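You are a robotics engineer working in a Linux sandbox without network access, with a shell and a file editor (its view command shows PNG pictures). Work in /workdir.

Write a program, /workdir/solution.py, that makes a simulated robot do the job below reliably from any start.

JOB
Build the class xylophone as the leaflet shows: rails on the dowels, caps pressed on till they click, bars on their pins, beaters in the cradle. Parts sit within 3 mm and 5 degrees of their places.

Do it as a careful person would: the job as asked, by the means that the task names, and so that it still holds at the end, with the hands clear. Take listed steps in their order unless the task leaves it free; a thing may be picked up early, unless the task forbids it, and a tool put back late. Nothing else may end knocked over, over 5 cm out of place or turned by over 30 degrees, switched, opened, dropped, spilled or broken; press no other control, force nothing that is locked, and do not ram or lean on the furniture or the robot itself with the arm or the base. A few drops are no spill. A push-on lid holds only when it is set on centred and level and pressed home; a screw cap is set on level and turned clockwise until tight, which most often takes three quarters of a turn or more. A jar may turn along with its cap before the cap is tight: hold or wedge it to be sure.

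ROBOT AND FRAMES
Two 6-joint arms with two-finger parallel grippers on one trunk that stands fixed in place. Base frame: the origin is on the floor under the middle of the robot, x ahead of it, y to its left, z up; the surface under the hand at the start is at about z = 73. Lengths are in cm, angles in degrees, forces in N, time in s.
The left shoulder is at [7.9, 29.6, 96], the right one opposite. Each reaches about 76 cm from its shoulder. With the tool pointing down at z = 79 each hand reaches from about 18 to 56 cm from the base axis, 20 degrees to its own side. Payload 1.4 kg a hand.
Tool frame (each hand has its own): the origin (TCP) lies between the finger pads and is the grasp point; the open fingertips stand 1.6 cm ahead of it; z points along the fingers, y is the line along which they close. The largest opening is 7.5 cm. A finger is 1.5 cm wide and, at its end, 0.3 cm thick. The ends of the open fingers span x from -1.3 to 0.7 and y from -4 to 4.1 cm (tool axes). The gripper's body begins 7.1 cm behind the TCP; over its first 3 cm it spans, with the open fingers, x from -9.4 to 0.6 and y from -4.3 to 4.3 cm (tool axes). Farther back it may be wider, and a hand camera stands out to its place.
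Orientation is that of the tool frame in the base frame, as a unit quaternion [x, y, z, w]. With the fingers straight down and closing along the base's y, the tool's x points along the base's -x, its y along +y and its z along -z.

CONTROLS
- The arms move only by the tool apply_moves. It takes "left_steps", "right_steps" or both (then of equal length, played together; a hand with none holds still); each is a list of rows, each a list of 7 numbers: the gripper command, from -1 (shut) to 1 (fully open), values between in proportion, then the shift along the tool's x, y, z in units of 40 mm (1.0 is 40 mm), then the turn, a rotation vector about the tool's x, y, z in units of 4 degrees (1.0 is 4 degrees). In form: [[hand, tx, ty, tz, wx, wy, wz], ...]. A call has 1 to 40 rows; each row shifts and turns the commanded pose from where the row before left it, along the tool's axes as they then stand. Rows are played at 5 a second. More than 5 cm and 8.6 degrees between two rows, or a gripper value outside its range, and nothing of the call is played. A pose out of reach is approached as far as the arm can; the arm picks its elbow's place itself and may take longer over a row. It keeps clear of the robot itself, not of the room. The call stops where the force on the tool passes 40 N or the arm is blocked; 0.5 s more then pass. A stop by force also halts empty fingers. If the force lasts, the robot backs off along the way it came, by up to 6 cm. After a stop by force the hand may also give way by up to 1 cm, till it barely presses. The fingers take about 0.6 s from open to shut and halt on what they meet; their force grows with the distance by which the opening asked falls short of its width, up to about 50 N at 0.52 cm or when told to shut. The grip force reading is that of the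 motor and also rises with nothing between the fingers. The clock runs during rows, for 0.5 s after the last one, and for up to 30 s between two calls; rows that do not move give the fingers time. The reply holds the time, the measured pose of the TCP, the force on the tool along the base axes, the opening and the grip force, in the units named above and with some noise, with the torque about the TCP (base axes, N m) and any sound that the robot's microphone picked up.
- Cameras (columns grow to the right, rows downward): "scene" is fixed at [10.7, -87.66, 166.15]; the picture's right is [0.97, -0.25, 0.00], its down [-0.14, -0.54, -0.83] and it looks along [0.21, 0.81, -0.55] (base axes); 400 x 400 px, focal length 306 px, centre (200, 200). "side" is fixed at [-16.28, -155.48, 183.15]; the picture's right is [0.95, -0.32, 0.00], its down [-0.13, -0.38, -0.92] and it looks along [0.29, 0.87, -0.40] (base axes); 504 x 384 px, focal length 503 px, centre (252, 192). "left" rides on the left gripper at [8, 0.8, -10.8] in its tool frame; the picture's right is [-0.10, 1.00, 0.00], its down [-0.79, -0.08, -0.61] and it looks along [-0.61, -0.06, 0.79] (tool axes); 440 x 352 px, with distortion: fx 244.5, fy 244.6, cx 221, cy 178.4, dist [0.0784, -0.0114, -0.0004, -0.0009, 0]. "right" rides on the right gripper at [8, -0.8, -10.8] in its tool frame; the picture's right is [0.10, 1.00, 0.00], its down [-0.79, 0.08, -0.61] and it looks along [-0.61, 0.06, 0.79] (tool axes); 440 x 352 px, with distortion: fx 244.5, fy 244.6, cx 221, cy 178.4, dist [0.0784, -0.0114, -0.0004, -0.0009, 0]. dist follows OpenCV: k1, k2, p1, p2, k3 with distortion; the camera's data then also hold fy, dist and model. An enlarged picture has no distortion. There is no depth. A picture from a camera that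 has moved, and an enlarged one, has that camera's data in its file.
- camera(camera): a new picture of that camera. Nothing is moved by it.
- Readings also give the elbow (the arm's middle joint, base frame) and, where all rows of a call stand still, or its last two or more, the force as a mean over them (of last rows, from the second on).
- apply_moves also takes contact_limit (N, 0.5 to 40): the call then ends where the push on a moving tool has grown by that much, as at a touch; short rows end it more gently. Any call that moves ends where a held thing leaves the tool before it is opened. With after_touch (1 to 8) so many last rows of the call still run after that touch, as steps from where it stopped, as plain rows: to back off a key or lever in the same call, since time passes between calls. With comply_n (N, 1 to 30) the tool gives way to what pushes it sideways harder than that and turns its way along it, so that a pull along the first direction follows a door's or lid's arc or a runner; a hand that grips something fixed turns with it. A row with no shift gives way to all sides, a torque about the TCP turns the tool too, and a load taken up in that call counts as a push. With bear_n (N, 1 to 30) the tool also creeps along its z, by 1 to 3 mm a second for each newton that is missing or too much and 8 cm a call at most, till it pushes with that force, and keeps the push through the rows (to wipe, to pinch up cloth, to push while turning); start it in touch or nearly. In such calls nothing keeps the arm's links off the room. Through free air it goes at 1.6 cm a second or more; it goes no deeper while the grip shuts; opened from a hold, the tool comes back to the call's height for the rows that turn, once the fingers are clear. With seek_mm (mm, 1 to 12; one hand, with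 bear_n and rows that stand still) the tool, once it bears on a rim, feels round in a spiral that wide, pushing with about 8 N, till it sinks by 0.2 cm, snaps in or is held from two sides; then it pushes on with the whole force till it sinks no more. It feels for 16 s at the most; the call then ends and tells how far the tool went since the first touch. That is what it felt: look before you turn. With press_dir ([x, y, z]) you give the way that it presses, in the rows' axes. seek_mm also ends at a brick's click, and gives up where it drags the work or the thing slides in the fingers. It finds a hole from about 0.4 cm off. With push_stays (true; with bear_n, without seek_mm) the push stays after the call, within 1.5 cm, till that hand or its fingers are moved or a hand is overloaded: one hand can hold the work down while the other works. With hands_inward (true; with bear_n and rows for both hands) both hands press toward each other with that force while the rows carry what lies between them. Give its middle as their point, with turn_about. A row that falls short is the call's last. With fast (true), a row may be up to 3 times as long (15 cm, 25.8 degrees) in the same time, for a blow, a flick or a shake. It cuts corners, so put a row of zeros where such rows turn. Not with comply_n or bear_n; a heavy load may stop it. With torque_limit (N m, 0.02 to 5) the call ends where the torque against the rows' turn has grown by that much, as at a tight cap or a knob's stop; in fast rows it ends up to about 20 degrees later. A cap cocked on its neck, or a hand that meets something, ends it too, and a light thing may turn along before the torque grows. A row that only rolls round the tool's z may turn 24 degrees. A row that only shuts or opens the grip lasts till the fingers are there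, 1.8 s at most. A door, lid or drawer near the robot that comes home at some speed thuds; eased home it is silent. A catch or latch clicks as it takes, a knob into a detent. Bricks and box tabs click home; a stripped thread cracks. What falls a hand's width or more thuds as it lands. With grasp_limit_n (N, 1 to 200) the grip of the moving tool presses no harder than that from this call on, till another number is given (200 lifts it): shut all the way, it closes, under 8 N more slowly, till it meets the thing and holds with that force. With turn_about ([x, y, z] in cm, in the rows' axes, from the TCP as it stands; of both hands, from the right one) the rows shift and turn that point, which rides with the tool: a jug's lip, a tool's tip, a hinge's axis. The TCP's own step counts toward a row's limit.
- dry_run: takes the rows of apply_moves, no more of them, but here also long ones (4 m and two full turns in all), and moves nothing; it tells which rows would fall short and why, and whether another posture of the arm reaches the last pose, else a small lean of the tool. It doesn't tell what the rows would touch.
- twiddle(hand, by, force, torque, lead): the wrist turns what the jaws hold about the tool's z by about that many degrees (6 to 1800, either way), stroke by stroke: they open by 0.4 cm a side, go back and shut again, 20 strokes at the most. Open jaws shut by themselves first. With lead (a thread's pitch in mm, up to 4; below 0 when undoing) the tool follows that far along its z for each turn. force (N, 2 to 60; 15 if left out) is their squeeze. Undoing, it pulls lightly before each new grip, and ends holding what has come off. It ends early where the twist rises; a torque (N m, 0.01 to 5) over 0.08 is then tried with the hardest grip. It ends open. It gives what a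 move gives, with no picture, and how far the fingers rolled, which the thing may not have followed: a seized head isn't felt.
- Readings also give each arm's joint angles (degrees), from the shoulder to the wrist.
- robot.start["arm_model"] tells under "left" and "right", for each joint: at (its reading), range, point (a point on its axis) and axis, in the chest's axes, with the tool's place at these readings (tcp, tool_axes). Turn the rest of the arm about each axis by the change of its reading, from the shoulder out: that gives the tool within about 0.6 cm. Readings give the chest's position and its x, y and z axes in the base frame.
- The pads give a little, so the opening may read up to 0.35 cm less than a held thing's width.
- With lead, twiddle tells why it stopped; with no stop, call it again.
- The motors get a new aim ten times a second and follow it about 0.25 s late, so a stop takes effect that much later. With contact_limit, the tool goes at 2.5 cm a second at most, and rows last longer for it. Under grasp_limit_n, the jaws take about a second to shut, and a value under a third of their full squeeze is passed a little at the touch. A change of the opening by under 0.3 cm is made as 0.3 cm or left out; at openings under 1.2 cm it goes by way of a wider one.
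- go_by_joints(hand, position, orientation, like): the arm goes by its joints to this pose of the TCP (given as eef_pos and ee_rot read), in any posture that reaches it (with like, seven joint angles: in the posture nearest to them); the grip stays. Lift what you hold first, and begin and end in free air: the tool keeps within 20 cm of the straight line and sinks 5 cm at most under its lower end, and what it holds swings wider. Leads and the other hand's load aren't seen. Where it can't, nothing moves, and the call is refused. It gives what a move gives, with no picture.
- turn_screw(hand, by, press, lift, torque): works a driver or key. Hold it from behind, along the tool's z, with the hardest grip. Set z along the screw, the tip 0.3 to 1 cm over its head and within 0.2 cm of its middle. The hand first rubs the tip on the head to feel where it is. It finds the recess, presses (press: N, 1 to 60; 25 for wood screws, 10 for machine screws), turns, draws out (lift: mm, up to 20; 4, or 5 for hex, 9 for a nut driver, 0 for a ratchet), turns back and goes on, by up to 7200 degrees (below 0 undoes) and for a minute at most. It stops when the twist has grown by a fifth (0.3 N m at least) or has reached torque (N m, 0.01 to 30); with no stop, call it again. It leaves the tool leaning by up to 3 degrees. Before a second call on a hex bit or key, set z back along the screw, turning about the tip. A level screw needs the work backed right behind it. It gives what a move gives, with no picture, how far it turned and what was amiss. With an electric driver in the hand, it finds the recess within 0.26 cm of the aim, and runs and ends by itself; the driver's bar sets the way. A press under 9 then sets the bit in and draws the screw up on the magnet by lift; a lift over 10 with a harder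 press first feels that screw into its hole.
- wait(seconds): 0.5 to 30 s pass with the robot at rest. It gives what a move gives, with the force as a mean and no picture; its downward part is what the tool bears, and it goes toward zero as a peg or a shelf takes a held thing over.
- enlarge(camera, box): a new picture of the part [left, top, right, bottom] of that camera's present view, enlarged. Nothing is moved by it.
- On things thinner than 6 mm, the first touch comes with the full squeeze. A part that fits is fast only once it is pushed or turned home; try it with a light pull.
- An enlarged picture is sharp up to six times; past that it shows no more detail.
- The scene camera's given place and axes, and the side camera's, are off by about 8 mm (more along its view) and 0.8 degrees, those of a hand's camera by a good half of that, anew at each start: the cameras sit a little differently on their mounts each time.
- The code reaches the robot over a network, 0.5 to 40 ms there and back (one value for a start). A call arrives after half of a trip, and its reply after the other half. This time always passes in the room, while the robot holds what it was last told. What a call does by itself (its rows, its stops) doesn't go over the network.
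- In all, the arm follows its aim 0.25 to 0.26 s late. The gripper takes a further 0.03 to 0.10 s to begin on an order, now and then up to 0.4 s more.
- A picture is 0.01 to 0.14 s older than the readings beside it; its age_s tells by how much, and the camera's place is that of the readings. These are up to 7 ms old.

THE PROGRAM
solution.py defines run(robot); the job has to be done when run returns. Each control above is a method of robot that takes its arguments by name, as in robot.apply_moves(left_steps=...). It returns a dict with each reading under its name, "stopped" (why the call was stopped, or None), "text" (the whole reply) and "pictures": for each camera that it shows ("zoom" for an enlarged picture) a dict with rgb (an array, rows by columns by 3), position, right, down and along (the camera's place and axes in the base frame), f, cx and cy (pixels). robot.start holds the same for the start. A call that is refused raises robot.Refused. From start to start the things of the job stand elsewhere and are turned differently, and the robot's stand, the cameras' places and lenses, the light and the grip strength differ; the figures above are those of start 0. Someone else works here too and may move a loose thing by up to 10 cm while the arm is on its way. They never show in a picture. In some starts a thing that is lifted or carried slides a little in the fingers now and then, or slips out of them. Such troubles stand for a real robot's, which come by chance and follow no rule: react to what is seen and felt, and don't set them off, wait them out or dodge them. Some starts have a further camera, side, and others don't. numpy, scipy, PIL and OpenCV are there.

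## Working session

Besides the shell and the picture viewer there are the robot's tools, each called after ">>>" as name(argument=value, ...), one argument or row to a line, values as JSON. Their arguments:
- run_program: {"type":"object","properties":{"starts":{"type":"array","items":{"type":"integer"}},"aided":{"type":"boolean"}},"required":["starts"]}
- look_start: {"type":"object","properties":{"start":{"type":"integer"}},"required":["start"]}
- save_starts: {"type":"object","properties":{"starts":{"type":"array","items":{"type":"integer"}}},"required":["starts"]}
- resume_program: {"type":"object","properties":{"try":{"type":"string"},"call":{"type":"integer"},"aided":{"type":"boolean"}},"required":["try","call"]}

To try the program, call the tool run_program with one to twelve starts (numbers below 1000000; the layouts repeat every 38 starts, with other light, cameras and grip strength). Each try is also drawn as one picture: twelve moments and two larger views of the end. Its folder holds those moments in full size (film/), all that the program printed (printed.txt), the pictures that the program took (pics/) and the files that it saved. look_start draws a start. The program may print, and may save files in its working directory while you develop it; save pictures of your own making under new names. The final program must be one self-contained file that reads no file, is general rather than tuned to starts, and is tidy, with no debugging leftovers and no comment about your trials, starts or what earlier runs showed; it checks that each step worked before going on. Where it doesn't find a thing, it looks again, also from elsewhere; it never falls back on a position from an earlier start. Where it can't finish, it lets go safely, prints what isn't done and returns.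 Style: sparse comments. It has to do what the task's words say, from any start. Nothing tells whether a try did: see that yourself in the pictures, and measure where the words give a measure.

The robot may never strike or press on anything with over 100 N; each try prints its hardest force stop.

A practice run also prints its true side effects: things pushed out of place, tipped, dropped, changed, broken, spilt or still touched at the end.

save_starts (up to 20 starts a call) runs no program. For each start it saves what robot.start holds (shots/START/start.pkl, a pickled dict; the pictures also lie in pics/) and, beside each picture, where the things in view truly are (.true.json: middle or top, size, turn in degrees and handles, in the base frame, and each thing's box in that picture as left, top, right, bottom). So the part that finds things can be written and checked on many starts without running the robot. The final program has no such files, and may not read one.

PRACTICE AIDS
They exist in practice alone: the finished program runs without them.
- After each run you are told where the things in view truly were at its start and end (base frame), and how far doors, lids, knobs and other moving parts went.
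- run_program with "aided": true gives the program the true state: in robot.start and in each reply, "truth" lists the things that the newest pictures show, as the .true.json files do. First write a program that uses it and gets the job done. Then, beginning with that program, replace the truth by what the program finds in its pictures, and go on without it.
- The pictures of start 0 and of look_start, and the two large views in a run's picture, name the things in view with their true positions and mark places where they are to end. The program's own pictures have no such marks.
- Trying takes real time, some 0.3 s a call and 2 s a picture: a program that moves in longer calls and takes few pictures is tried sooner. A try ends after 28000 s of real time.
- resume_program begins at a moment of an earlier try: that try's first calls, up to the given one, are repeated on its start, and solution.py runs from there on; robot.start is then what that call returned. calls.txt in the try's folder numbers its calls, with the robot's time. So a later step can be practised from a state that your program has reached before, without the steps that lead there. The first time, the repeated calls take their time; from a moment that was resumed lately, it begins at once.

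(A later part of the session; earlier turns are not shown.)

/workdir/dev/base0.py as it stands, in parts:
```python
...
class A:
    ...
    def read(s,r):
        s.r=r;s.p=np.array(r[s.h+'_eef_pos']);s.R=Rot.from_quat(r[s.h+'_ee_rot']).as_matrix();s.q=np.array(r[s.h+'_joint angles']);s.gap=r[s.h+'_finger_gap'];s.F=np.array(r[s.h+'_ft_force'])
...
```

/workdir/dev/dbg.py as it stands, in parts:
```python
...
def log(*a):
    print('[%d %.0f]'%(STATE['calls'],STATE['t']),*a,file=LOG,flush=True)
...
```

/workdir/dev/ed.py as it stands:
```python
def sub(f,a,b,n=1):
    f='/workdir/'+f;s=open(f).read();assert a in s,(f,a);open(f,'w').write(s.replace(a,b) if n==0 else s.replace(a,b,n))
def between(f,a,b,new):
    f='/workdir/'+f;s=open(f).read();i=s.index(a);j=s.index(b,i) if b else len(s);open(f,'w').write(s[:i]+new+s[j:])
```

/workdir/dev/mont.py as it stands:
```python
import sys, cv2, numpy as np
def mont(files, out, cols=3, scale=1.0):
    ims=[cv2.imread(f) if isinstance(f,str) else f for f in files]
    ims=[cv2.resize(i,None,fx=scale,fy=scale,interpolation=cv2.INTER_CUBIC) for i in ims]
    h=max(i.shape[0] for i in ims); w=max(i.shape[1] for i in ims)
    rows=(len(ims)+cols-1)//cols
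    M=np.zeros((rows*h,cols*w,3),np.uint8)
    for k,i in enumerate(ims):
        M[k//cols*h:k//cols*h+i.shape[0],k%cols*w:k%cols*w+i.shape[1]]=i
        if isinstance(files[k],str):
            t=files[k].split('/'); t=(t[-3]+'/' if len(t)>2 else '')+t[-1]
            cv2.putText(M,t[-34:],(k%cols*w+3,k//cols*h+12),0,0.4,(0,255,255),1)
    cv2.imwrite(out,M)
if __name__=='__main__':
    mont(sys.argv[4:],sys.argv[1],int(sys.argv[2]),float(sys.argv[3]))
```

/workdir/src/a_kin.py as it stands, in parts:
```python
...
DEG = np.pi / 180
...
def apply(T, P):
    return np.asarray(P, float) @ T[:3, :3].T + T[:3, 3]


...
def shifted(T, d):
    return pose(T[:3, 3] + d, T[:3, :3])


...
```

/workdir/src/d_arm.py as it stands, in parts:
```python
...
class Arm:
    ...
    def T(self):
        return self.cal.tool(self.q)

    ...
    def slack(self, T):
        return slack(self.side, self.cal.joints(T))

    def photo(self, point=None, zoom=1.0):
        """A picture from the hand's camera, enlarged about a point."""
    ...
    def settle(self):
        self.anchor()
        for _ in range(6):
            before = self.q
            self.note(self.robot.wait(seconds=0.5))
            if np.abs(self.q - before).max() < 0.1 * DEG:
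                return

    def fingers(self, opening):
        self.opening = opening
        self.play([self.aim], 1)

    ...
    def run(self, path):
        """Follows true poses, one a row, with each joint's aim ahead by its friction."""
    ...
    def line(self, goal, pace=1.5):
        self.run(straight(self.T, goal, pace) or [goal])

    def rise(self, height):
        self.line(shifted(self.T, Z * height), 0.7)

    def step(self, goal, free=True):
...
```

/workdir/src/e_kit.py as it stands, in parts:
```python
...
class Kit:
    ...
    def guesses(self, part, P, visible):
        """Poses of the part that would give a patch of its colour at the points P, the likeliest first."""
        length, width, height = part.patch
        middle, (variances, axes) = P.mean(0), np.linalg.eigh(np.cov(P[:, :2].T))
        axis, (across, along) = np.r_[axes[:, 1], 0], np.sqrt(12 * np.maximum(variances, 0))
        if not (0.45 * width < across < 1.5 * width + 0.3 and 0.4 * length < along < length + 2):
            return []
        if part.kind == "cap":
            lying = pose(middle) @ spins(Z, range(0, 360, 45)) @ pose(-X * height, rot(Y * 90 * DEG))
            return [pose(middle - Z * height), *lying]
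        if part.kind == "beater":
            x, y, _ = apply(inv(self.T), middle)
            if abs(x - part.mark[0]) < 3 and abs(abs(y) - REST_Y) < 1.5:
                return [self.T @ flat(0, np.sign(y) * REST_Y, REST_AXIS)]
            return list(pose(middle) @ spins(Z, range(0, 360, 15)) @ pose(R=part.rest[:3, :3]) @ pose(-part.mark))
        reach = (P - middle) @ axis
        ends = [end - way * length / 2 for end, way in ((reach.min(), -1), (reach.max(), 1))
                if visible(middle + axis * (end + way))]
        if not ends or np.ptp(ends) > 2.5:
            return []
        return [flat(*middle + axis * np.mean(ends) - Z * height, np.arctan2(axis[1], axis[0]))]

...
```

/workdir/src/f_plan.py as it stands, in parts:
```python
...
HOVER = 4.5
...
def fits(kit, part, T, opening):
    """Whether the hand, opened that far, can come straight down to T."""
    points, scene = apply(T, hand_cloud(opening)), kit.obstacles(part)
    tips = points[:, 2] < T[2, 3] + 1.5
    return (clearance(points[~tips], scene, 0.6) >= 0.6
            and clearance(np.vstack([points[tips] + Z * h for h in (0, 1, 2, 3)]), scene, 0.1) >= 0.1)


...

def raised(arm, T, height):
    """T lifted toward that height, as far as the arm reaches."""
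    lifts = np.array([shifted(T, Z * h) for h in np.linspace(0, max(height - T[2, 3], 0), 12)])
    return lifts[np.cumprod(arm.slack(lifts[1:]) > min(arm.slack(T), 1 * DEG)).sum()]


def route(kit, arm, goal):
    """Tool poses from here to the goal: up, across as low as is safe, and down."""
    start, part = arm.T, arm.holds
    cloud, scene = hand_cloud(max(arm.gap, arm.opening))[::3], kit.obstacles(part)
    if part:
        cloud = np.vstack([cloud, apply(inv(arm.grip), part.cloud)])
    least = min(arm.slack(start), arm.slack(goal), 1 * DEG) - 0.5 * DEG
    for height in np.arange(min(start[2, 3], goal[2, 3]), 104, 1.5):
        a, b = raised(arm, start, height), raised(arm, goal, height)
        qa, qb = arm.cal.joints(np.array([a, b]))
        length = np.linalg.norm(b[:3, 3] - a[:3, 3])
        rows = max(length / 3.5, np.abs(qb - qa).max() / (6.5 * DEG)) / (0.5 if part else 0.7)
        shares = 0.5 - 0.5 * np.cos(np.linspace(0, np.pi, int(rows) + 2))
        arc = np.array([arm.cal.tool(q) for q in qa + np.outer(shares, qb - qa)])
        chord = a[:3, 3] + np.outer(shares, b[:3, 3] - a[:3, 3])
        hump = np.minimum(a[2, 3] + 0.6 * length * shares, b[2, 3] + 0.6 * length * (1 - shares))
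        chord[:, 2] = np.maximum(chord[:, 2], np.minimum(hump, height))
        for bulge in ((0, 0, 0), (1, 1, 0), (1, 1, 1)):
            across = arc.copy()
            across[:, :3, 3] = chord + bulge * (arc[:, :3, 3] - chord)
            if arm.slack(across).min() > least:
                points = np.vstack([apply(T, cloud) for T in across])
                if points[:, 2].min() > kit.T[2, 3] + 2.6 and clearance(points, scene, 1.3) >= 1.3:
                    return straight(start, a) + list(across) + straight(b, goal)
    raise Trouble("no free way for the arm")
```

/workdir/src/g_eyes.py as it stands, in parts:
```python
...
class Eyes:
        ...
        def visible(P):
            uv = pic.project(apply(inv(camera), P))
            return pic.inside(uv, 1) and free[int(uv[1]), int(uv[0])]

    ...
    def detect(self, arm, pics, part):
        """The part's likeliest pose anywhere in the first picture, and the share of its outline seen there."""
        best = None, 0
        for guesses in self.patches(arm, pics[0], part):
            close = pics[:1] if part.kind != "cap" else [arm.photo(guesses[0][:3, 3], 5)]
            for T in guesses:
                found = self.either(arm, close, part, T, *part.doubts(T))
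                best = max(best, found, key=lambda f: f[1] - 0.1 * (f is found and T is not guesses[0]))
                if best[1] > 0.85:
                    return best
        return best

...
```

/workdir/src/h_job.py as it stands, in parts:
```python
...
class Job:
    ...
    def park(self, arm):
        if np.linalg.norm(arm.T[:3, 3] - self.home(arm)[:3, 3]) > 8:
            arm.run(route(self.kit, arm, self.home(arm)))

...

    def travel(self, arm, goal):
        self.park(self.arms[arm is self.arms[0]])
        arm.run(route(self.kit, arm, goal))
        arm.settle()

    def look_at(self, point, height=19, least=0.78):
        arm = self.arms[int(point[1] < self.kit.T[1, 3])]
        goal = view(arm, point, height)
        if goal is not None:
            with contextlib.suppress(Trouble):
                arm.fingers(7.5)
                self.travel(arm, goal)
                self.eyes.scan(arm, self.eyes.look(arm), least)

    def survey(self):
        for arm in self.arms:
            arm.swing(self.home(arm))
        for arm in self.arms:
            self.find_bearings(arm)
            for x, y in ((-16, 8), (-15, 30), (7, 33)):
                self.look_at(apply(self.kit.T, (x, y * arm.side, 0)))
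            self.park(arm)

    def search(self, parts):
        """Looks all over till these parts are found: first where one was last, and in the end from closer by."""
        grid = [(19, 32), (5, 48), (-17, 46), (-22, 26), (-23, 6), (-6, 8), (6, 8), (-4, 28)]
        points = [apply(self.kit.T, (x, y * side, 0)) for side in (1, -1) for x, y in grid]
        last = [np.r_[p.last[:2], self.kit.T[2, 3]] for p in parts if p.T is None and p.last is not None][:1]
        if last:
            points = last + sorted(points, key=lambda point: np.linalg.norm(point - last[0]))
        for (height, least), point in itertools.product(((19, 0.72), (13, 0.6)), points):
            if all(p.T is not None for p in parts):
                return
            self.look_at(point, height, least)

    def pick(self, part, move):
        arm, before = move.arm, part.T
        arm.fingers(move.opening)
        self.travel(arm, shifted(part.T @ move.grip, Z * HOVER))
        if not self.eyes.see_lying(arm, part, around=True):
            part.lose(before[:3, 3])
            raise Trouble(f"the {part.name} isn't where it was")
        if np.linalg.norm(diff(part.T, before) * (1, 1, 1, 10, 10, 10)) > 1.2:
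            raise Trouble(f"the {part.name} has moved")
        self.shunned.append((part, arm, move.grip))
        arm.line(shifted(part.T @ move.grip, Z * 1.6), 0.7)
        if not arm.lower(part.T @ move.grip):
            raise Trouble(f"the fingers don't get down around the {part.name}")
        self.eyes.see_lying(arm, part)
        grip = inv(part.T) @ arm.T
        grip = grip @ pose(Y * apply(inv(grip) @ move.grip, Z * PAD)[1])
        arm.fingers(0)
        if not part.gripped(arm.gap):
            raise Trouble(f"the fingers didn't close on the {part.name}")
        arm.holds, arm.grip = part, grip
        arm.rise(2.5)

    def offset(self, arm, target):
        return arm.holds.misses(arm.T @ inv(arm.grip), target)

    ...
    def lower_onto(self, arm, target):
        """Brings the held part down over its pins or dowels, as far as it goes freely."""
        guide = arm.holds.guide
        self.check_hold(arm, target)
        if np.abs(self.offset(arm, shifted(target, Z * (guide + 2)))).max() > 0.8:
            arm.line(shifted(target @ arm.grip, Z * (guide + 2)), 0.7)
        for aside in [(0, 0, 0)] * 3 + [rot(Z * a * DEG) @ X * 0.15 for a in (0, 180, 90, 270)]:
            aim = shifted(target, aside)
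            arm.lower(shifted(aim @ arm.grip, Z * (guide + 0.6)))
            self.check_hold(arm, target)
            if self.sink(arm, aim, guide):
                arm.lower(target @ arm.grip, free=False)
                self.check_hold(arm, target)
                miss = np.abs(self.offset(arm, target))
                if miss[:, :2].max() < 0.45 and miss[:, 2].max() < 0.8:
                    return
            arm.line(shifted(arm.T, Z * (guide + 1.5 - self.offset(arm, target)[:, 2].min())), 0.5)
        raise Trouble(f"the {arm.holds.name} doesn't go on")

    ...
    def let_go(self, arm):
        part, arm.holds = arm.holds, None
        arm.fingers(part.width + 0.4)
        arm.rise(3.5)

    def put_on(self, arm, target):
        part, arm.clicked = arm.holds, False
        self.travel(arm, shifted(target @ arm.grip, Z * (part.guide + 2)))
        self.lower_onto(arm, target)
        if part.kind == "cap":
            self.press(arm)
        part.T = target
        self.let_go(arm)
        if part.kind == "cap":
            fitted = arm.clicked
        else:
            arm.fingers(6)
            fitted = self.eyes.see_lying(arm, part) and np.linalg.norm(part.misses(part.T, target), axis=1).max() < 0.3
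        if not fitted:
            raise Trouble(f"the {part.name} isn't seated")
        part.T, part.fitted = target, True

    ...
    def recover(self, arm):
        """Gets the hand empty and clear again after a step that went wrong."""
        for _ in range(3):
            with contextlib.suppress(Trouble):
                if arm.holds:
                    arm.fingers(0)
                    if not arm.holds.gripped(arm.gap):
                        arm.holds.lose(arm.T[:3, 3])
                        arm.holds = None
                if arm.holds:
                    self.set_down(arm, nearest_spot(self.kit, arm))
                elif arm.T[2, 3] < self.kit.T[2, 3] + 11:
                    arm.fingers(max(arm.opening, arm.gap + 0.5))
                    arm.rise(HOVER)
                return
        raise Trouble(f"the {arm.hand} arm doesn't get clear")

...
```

>>> run_program(
  starts=[47,44],
)

```text
start 47: the program ran to its end; ended at 1069 s after 989 calls; force stops 0; side effects: none; picture: runs/023_start47/film.png
truly, at the start (base frame, cm): pinned felt rail middle [30.3, -6.0, 75.7], turned -90.0 degrees; pinned felt rail middle [34.3, -6.0, 75.7], turned -90.0 degrees; red note bar middle [51.7, -31.6, 74.7], turned -90.0 degrees; orange note bar middle [51.7, 24.5, 74.7], turned -90.0 degrees; yellow note bar middle [51.7, -41.4, 74.7], turned -90.0 degrees; green note bar middle [51.7, 14.7, 74.7], turned -90.0 degrees; teal note bar middle [51.7, -26.7, 74.7], turned -90.0 degrees; blue note bar middle [51.7, 29.4, 74.7], turned -90.0 degrees; purple note bar middle [51.7, -36.5, 74.7], turned -90.0 degrees; pink note bar middle [51.7, 19.6, 74.7], turned -90.0 degrees; xylophone beater middle [49.9, 34.2, 76.1], turned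 91.0 degrees; xylophone beater middle [49.8, -46.2, 76.1], turned 91.0 degrees; black dowel cap middle [41.6, 29.9, 75.0], turned -52.0 degrees; black dowel cap middle [42.4, 20.0, 75.0], turned -72.0 degrees; black dowel cap middle [40.4, -34.6, 75.0], turned -43.0 degrees; black dowel cap middle [35.0, -41.8, 75.0], turned 180.0 degrees
truly, at the end (base frame, cm): pinned felt rail middle [49.2, -6.0, 79.7], turned -87.0 degrees; pinned felt rail middle [57.2, -6.0, 79.7], turned -94.0 degrees; red note bar middle [53.1, 5.3, 80.2], turned -90.0 degrees; orange note bar middle [53.3, 2.1, 80.2], turned -90.0 degrees; yellow note bar middle [53.3, -1.1, 80.2], turned -90.0 degrees; green note bar middle [53.2, -4.3, 80.2], turned 90.0 degrees; teal note bar middle [53.4, -7.5, 80.2], turned -91.0 degrees; blue note bar middle [53.3, -10.6, 80.2], turned 90.0 degrees; purple note bar middle [53.3, -13.8, 80.2], turned -90.0 degrees; pink note bar middle [53.3, -17.2, 80.2], turned 90.0 degrees; xylophone beater middle [43.0, -6.8, 76.9], turned 0.0 degrees; xylophone beater middle [39.8, -6.9, 76.9], turned 0.0 degrees; black dowel cap middle [48.2, 9.7, 80.2], turned -52.0 degrees; black dowel cap middle [58.1, 9.6, 80.2], turned -13.0 degrees; black dowel cap middle [56.2, -21.7, 80.2], turned -111.0 degrees; black dowel cap middle [50.1, -21.7, 80.2], turned 179.0 degrees
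rai@116 rai@160 cap@214 cap@269 [277 cap has moved] cap@329 cap@383 red@436 ora@472 yel@515 gre@559 set tea@626 blu@680 set pur@743 pin@783 set bea@849 bea@883 set | looks 15 real 1025

start 44: the program ran to its end; ended at 419 s after 387 calls; force stops 0; side effects: none; picture: runs/023_start44/film.png
truly, at the start (base frame, cm): pinned felt rail middle [25.3, 4.0, 75.7], turned -90.0 degrees; pinned felt rail middle [29.3, 4.0, 75.7], turned -90.0 degrees; red note bar middle [46.7, -21.6, 74.7], turned -90.0 degrees; orange note bar middle [46.7, 34.5, 74.7], turned -90.0 degrees; yellow note bar middle [46.7, -31.4, 74.7], turned -90.0 degrees; green note bar middle [46.7, 24.7, 74.7], turned -90.0 degrees; teal note bar middle [46.7, -16.7, 74.7], turned -90.0 degrees; blue note bar middle [46.7, 39.4, 74.7], turned -90.0 degrees; purple note bar middle [46.7, -26.5, 74.7], turned -90.0 degrees; pink note bar middle [46.7, 29.6, 74.7], turned -90.0 degrees; xylophone beater middle [44.9, 44.2, 76.1], turned 91.0 degrees; xylophone beater middle [44.8, -36.2, 76.1], turned 91.0 degrees; black dowel cap middle [24.0, 29.8, 75.0], turned 171.0 degrees; black dowel cap middle [29.7, 26.1, 75.0], turned 5.0 degrees; black dowel cap middle [23.4, -16.3, 75.0], turned 7.0 degrees; black dowel cap middle [33.6, -30.4, 75.0], turned 11.0 degrees
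truly, at the end (base frame, cm): pinned felt rail middle [44.0, 4.0, 79.7], turned -86.0 degrees; pinned felt rail middle [52.1, 4.0, 79.7], turned -93.0 degrees; red note bar middle [46.7, -21.6, 74.7], turned -90.0 degrees; orange note bar middle [46.7, 34.5, 74.7], turned -90.0 degrees; yellow note bar middle [46.7, -31.4, 74.7], turned -90.0 degrees; green note bar middle [46.7, 24.7, 74.7], turned -90.0 degrees; teal note bar middle [46.7, -16.7, 74.7], turned -90.0 degrees; blue note bar middle [46.7, 39.4, 74.7], turned -90.0 degrees; purple note bar middle [46.7, -26.5, 74.7], turned -90.0 degrees; pink note bar middle [46.7, 29.6, 74.7], turned -90.0 degrees; xylophone beater middle [44.9, 44.2, 76.1], turned 91.0 degrees; xylophone beater middle [44.8, -36.2, 76.1], turned 91.0 degrees; black dowel cap middle [43.1, 19.7, 80.2], turned 171.0 degrees; black dowel cap middle [53.1, 19.6, 80.2], turned 5.0 degrees; black dowel cap middle [33.6, -30.4, 75.0], turned 11.0 degrees; black power plug middle [59.0, -23.0, 73.6], turned 0.0 degrees
Not finished: the right arm doesn't get clear. Still to be fitted: cap, red bar, orange bar, yellow bar, green bar, teal bar, blue bar, purple bar, pink bar, beater, beater.
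[76 no free way for arm] rai@98 set rai@171 cap@212 cap@267 cap@312 cap@360 [369 cap has moved] [372 right hand fell short at row 3 (row 3: joint 4] [375 right hand fell short at row 2 (row 2: joint 4] [378 right hand fell short at row 2 (row 2: joint 4] [378 right arm doesn't get clear] [381 right hand fell short at row 1 (row 1: joint 4] [384 right hand fell short at row 1 (row 1: joint 4] [387 right hand fell short at row 1 (row 1: joint 4] [387 right arm doesn't get clear] | looks 15 real 376
```

View /workdir/runs/023_start47/film.png

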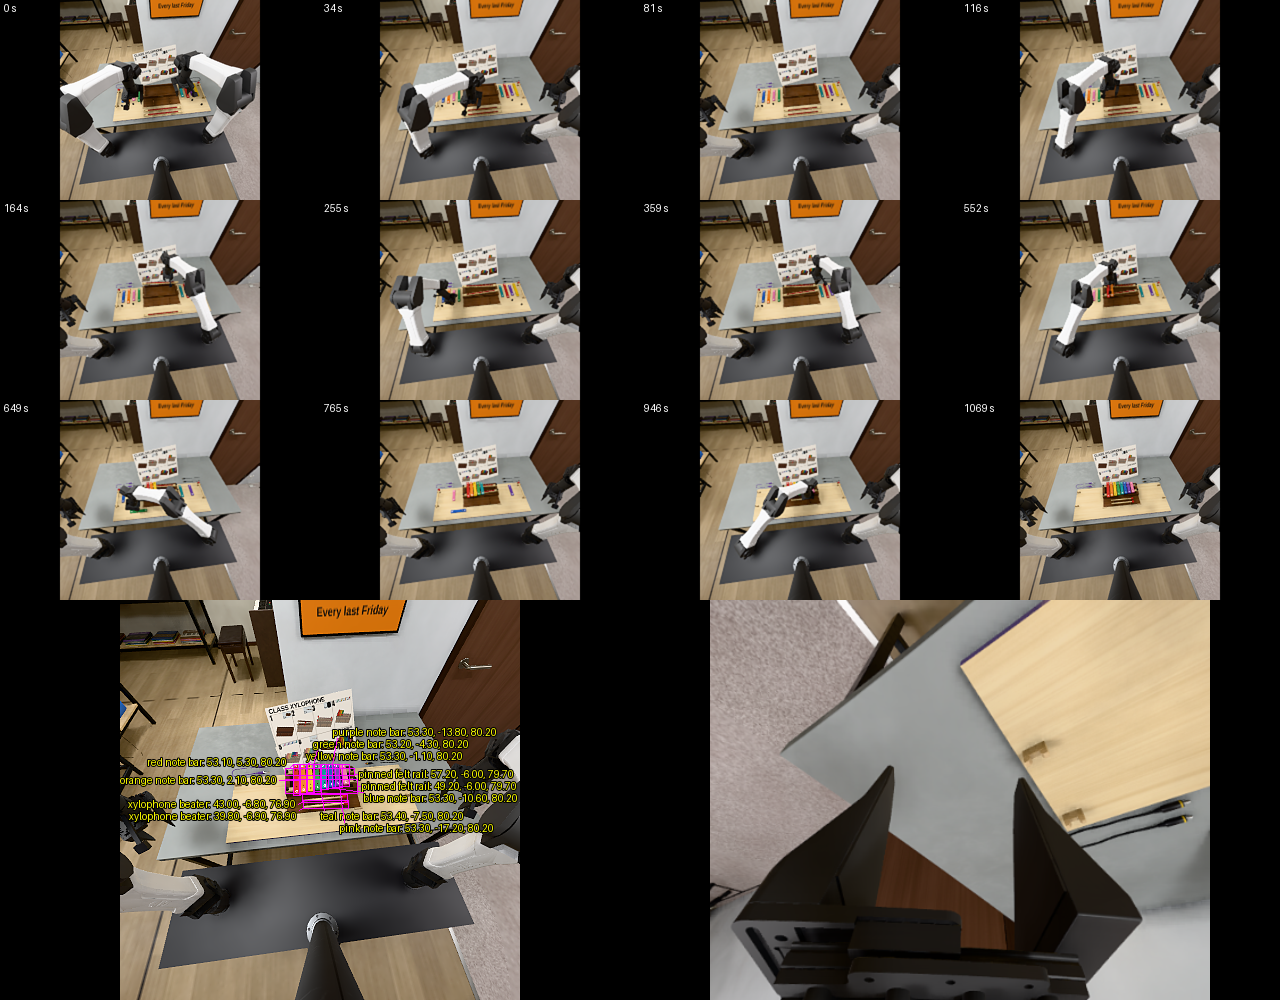

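```bash
cd /workdir; grep -v "step z" runs/023_start44/log.txt | awk -F'[][ ]' '$2>=360' | cut -c1-230 | head -40; grep "LOOK\|missing" runs/023_start44/log.txt | cut -c1-150 | head -32
```

```text
[360 388] PICK cap right at [ 32.08 -30.53  75.01] pitch -40 yaw 13 cost 8.8 open 3.1 to [ 44.7  -12.2   79.35]
[361 390]   fingers 3.06 -> 3.10
[367 402]   reg r OK 0.69/50 [ 0.08  0.07 -0.07] [ 0.04 -0.13  0.07] sd [0.03 0.04 0.05]
[367 402]   see lying cap 0.44/27 [ 0.27 -0.64 -0.  ] [ 0.   -0.   -0.88] box [-11.15 -34.67   0.81] tilt 90.0
[368 402]   see lying cap 0.27/17 [-0.3   0.03  0.1 ] [-0.39 -1.36  0.  ] box [-24.86 -23.62  -1.1 ] tilt 1.4
[368 402]   see lying cap 0.37/23 [-0.05  0.34  0.07] [ -0.06  -1.9  -29.35] box [-25.4  -23.32  -0.33] tilt 88.2
[368 402]   see lying cap 0.20/14 [ 0.37 -0.53 -0.19] [ 2.27 -1.89 42.9 ] box [-24.75 -24.74  -0.59] tilt 87.2
[368 402]   see lying cap 0.16/12 [-0.06 -0.43 -0.  ] [ 0.01 -0.   -0.01] box [-24.61 -24.88  -0.4 ] tilt 90.0
[368 402]   see lying cap 0.26/15 [-0.13  0.17  0.  ] [ 0.01  0.01 15.25] box [-24.12 -24.05  -0.4 ] tilt 90.0
[368 402]   see lying cap 0.16/11 [-0.33  0.33  0.11] [-0.03  0.68 10.8 ] box [-24.08 -23.33  -0.29] tilt 89.3
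[368 402]   see lying cap 0.35/18 [-0.61  0.29  0.01] [ 0.06 -0.06 44.49] box [-24.6  -22.8   -0.39] tilt 90.1
[368 402]   see lying cap 0.37/19 [-0.06  0.07  0.  ] [-0.    0.    0.18] box [-24.61 -22.79  -0.4 ] tilt 90.0
[368 402]   see lying cap 0.38/23 [-0.36 -0.19  0.  ] [-0.01 -0.01 15.47] box [-25.47 -23.28  -0.4 ] tilt 90.0
[369 402]   see lying cap 1.00/36 [ 0.02 -0.07  0.2 ] [0.13 0.01 0.  ] box [-10.45 -34.53   0.2 ] tilt 0.1
[369 402] TROUBLE the cap has moved
[370 404]   fingers 3.60 -> 3.59
[371 405]    REPLY {'right hand out of reach, approached as far as the arm can': 'row 3 (row 3: joint 4 at its end (1 is at the shoulder); short by 0.8 cm and 0.0 degrees)'}
[372 406] TROUBLE the right hand fell short at row 3 (row 3: joint 4 at its end (1 is at the shoulder); short by 0.8 cm and 0.0 degrees)
[373 407]   fingers 4.09 -> 4.08
[374 408]    REPLY {'right hand out of reach, approached as far as the arm can': 'row 2 (row 2: joint 4 at its end (1 is at the shoulder); short by 0.8 cm and 0.0 degrees)'}
[375 409] TROUBLE the right hand fell short at row 2 (row 2: joint 4 at its end (1 is at the shoulder); short by 0.8 cm and 0.0 degrees)
[376 410]   fingers 4.58 -> 4.60
[377 411]    REPLY {'right hand out of reach, approached as far as the arm can': 'row 2 (row 2: joint 4 at its end (1 is at the shoulder); short by 0.8 cm and 0.0 degrees)'}
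[378 411] TROUBLE the right hand fell short at row 2 (row 2: joint 4 at its end (1 is at the shoulder); short by 0.8 cm and 0.0 degrees)
[378 411] TROUBLE the right arm doesn't get clear
[379 412]   fingers 5.10 -> 5.09
[380 413]    REPLY {'right hand out of reach, approached as far as the arm can': 'row 1 (row 1: joint 4 at its end (1 is at the shoulder); short by 0.7 cm and 0.0 degrees)'}
[381 414] TROUBLE the right hand fell short at row 1 (row 1: joint 4 at its end (1 is at the shoulder); short by 0.7 cm and 0.0 degrees)
[382 415]   fingers 5.59 -> 5.59
[383 415]    REPLY {'right hand out of reach, approached as far as the arm can': 'row 1 (row 1: joint 4 at its end (1 is at the shoulder); short by 0.7 cm and 0.0 degrees)'}
[384 416] TROUBLE the right hand fell short at row 1 (row 1: joint 4 at its end (1 is at the shoulder); short by 0.7 cm and 0.0 degrees)
[385 417]   fingers 6.09 -> 6.10
[386 418]    REPLY {'right hand out of reach, approached as far as the arm can': 'row 1 (row 1: joint 4 at its end (1 is at the shoulder); short by 0.7 cm and 0.0 degrees)'}
[387 419] TROUBLE the right hand fell short at row 1 (row 1: joint 4 at its end (1 is at the shoulder); short by 0.7 cm and 0.0 degrees)
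[387 419] TROUBLE the right arm doesn't get clear
[13 12] LOOK [-16.   8.   0.]
[22 17]    missing ['red', 'orange', 'yellow', 'green', 'teal', 'purple', 'pink', 'beater', 'beater']
[22 17] LOOK [-15.  30.   0.]
[27 24]    missing ['red', 'yellow', 'teal', 'purple', 'beater', 'beater']
[27 24] LOOK [ 7. 33.  0.]
[32 31]    missing ['red', 'yellow', 'teal', 'purple', 'beater', 'beater']
[39 40] LOOK [-16.  -8.   0.]
[44 44]    missing ['teal', 'beater', 'beater']
[44 44] LOOK [-15. -30.   0.]
[49 51]    missing ['teal', 'beater', 'beater']
[49 51] LOOK [  7. -33.   0.]
[54 57]    missing ['beater', 'beater']
[55 61] LOOK [19. 32.  0.] 19 0.72
[60 68]    missing ['beater']
[60 68] LOOK [ 5. 48.  0.] 19 0.72
[65 74]    missing ['beater']
[65 74] LOOK [-17.  46.   0.] 19 0.72
[70 80]    missing ['beater']
[70 80] LOOK [-22.  26.   0.] 19 0.72
[75 87]    missing ['beater']
[75 87] LOOK [-23.   6.   0.] 19 0.72
[76 89]    missing ['beater']
[76 89] LOOK [-6.  8.  0.] 19 0.72
[81 95]    missing ['beater']
[81 95] LOOK [6. 8. 0.] 19 0.72
[86 100]    missing ['beater']
[86 100] LOOK [-4. 28.  0.] 19 0.72
[91 106]    missing ['beater']
[91 106] LOOK [ 19. -32.   0.] 19 0.72
[98 117]    missing []
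```

```bash
cd /workdir; grep "see lying \(cap\|beater\)\|LOOK" runs/023_start44/log.txt | awk -F'[][ ]' '$2<=62' | cut -c1-150 | head -40; ls runs/023_start44/v00[0-6]*_{cap,beater}.jpg; python3 dev/mont.py tmp/m.png 4 1 $(ls runs/023_start44/v00[0-6]*_{cap,beater}.jpg | head -12)
```

```text
[13 12] LOOK [-16.   8.   0.]
[19 17]   see lying cap 0.86/48 [0.04 0.01 0.01] [-0.09  0.11  0.  ] box [-19.92  25.77   0.01] tilt 0.1
[20 17]   see lying cap 0.96/51 [-0.02  0.01  0.02] [-0.05  0.14  0.  ] box [-14.24  22.07   0.02] tilt 0.1
[21 17]   see lying cap 0.95/37 [ 0.13 -0.22  0.01] [ 0.01 -0.    0.  ] box [-20.56 -20.19   0.01] tilt 0.0
[22 17]   see lying cap 0.00/0 [0. 0. 0.] [0. 0. 0.] box [-10.36 -33.55   0.  ] tilt 0.0
[22 17]   see lying cap 1.00/16 [-0.26 -0.48  0.01] [-0.    0.01 12.61] box [-11.42 -34.03   0.81] tilt 90.0
[22 17] LOOK [-15.  30.   0.]
[27 24] LOOK [ 7. 33.  0.]
[32 31]   see lying beater 0.48/13 [ 0.09 -0.75 -0.  ] [ 0.   -0.    4.63] box [ 0.09 39.45  1.9 ] tilt 0.0
[39 40] LOOK [-16.  -8.   0.]
[44 44] LOOK [-15. -30.   0.]
[49 51] LOOK [  7. -33.   0.]
[55 61] LOOK [19. 32.  0.] 19 0.72
[60 68]   see lying beater 0.88/18 [ 0.08  0.27 -0.  ] [ 0.    0.   -1.07] box [ 0.08 40.47  1.9 ] tilt 0.0
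[60 68] LOOK [ 5. 48.  0.] 19 0.72
runs/023_start44/v0019_lying_cap.jpg
runs/023_start44/v0020_lying_cap.jpg
runs/023_start44/v0021_lying_cap.jpg
runs/023_start44/v0022_lying_cap.jpg
runs/023_start44/v0032_lying_beater.jpg
runs/023_start44/v0060_lying_beater.jpg
```

View /workdir/tmp/m.png

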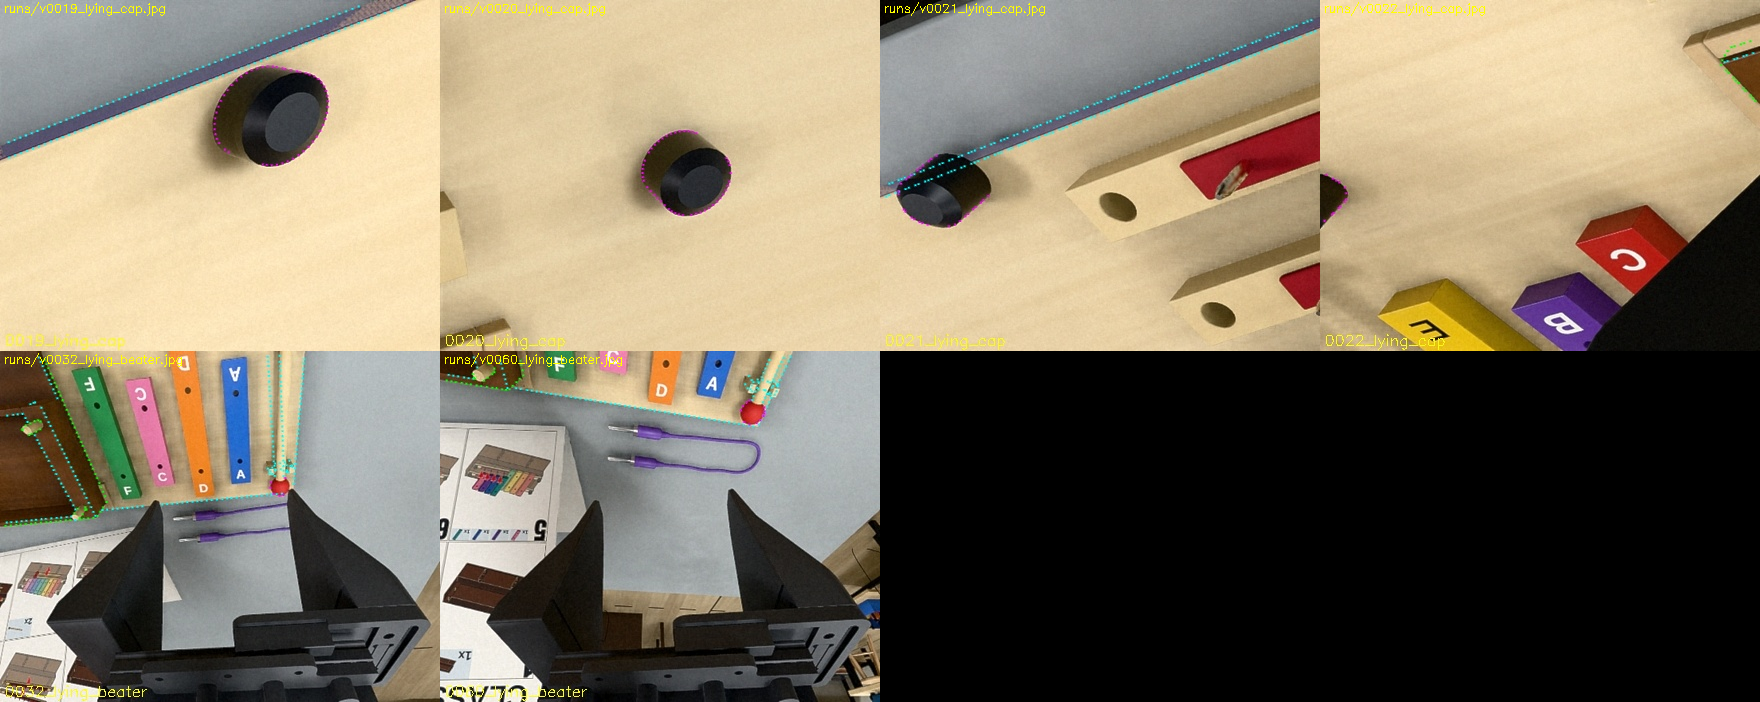

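```bash
cd /workdir/dev; cat > e.py <<'EOF'
from ed import *
sub('src/e_kit.py','''            return []
        if part.kind == "cap":''','''            return []
        if length < 3 and not all(visible(middle + 1.3 * d) for d in (X, -X, Y, -Y)):
            return []
        if part.kind == "cap":''')
sub('src/g_eyes.py','''pics[:1] if part.kind != "cap" else [arm.photo(guesses[0][:3, 3], 5)]''','''pics[:1] + ([arm.photo(apply(guesses[0], part.mark), 4.5)] if part.patch[0] < 3 else [])''')
between('src/f_plan.py','def raised(','def route(','')
sub('src/f_plan.py','raised(arm, start, height), raised(arm, goal, height)','arm.raised(start, height), arm.raised(goal, height)')
sub('src/d_arm.py','''    def rise(self, height):
        self.line(shifted(self.T, Z * height), 0.7)
''','''    def raised(self, T, height):
        """T lifted toward that height, as far as the arm reaches."""
        lifts = np.array([shifted(T, Z * h) for h in np.linspace(0, max(height - T[2, 3], 0), 12)])
        return lifts[np.cumprod(self.slack(lifts[1:]) > min(self.slack(T), 1 * DEG)).sum()]

    def rise(self, by):
        self.line(self.raised(self.T, self.T[2, 3] + by), 0.7)
''')
sub('src/h_job.py','''    def travel(self, arm, goal):
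        self.park(self.arms[arm is self.arms[0]])
        arm.run(route(self.kit, arm, goal))
        arm.settle()
''','''    def travel(self, arm, goal, opening=0):
        self.park(self.arms[arm is self.arms[0]])
        if 0 < opening < arm.opening:
            arm.fingers(opening)
        arm.run(route(self.kit, arm, goal))
        if opening > arm.opening:
            arm.fingers(opening)
        arm.settle()
''')
sub('src/h_job.py','''                arm.fingers(7.5)
                self.travel(arm, goal)
''','''                self.travel(arm, goal, 7.5)
''')
sub('src/h_job.py','''        arm.fingers(move.opening)
        self.travel(arm, shifted(part.T @ move.grip, Z * HOVER))
''','''        self.travel(arm, shifted(part.T @ move.grip, Z * HOVER), move.opening)
''')
sub('src/h_job.py','        arm.rise(3.5)','        arm.rise(HOVER)')
sub('src/h_job.py','''            arm.fingers(6)
''','''            arm.fingers(next((w for w in (6, 4.5, 3) if fits(self.kit, None, arm.T, w + 0.8)), arm.opening))
''')
sub('src/h_job.py','(7, 33))','(9, 35))')
sub('src/h_job.py','for side in (1, -1) for x, y in grid]','for x, y in grid for side in (-1, 1)]')
sub('src/h_job.py','''            arm.line(shifted(arm.T, Z * (guide + 1.5 - self.offset(arm, target)[:, 2].min())), 0.5)''','''            arm.rise(guide + 1.5 - self.offset(arm, target)[:, 2].min())''')
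EOF
python3 e.py; cat > rep.py <<'EOF'
import sys,re,glob
# per put: attempts, shares
for d in sys.argv[1:]:
    L=open(d+'/log.txt').read().split('\n');out=[];cur=None
    for l in L:
        if '] PUT' in l: cur=dict(k=l.split()[3][:3],held=[],fail=0,n=l.split()[0][1:],last='',F=0);out.append(cur)
        elif '] PICK' in l or '] LOOK' in l: cur=None
        elif cur:
            if 'see held' in l: cur['held'].append(float(l.split()[5][:4]))
            if 'FAIL' in l: cur['fail']+=1
            if 'see lying' in l: cur['last']=l.split()[5][:4]+':'+'%.2f'%max(abs(float(x)) for x in re.search(r'\[([^\]]*)\]',l.split('/',1)[1]).group(1).split())
            if 'CLICK' in l and not cur['F']: cur['F']=l.split('bear')[1].split(']')[0].split()[-1]
    print(d[-9:],' '.join('%s%d(%.1f%s)%s'%(c['k'],len(c['held']),min(c['held'],default=0),' R%d'%c['fail'] if c['fail'] else '',c['last'] or c['F']) for c in out))
EOF
cd ..; python3 dev/rep.py runs/023*; python3 dev/build.py dbg; grep -c FAIL runs/023*/log.txt
```

```text
3_start44 rai3(0.8)0.88:0.09 rai3(0.9)0.90:0.10 cap4(1.0)-29. cap3(0.8)-21. cap3(0.8)-21.
3_start47 rai3(0.9)0.83:0.05 rai4(0.8)0.88:0.11 cap4(1.0)-21. cap4(0.8)-0. cap4(0.8)-29. cap4(0.9)-25. red3(0.8)0.95:0.17 ora3(0.9)0.95:0.12 yel3(0.9)0.95:0.10 gre3(0.9)0.96:0.12 tea4(0.9)0.95:0.11 blu3(0.8)0.96:0.10 pur3(0.9)0.96:0.13 pin3(0.9)0.97:0.13 bea3(1.0)0.97:0.09 bea6(0.9)0.98:0.09
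1586 lines
runs/023_start44/log.txt:1
runs/023_start47/log.txt:6
```

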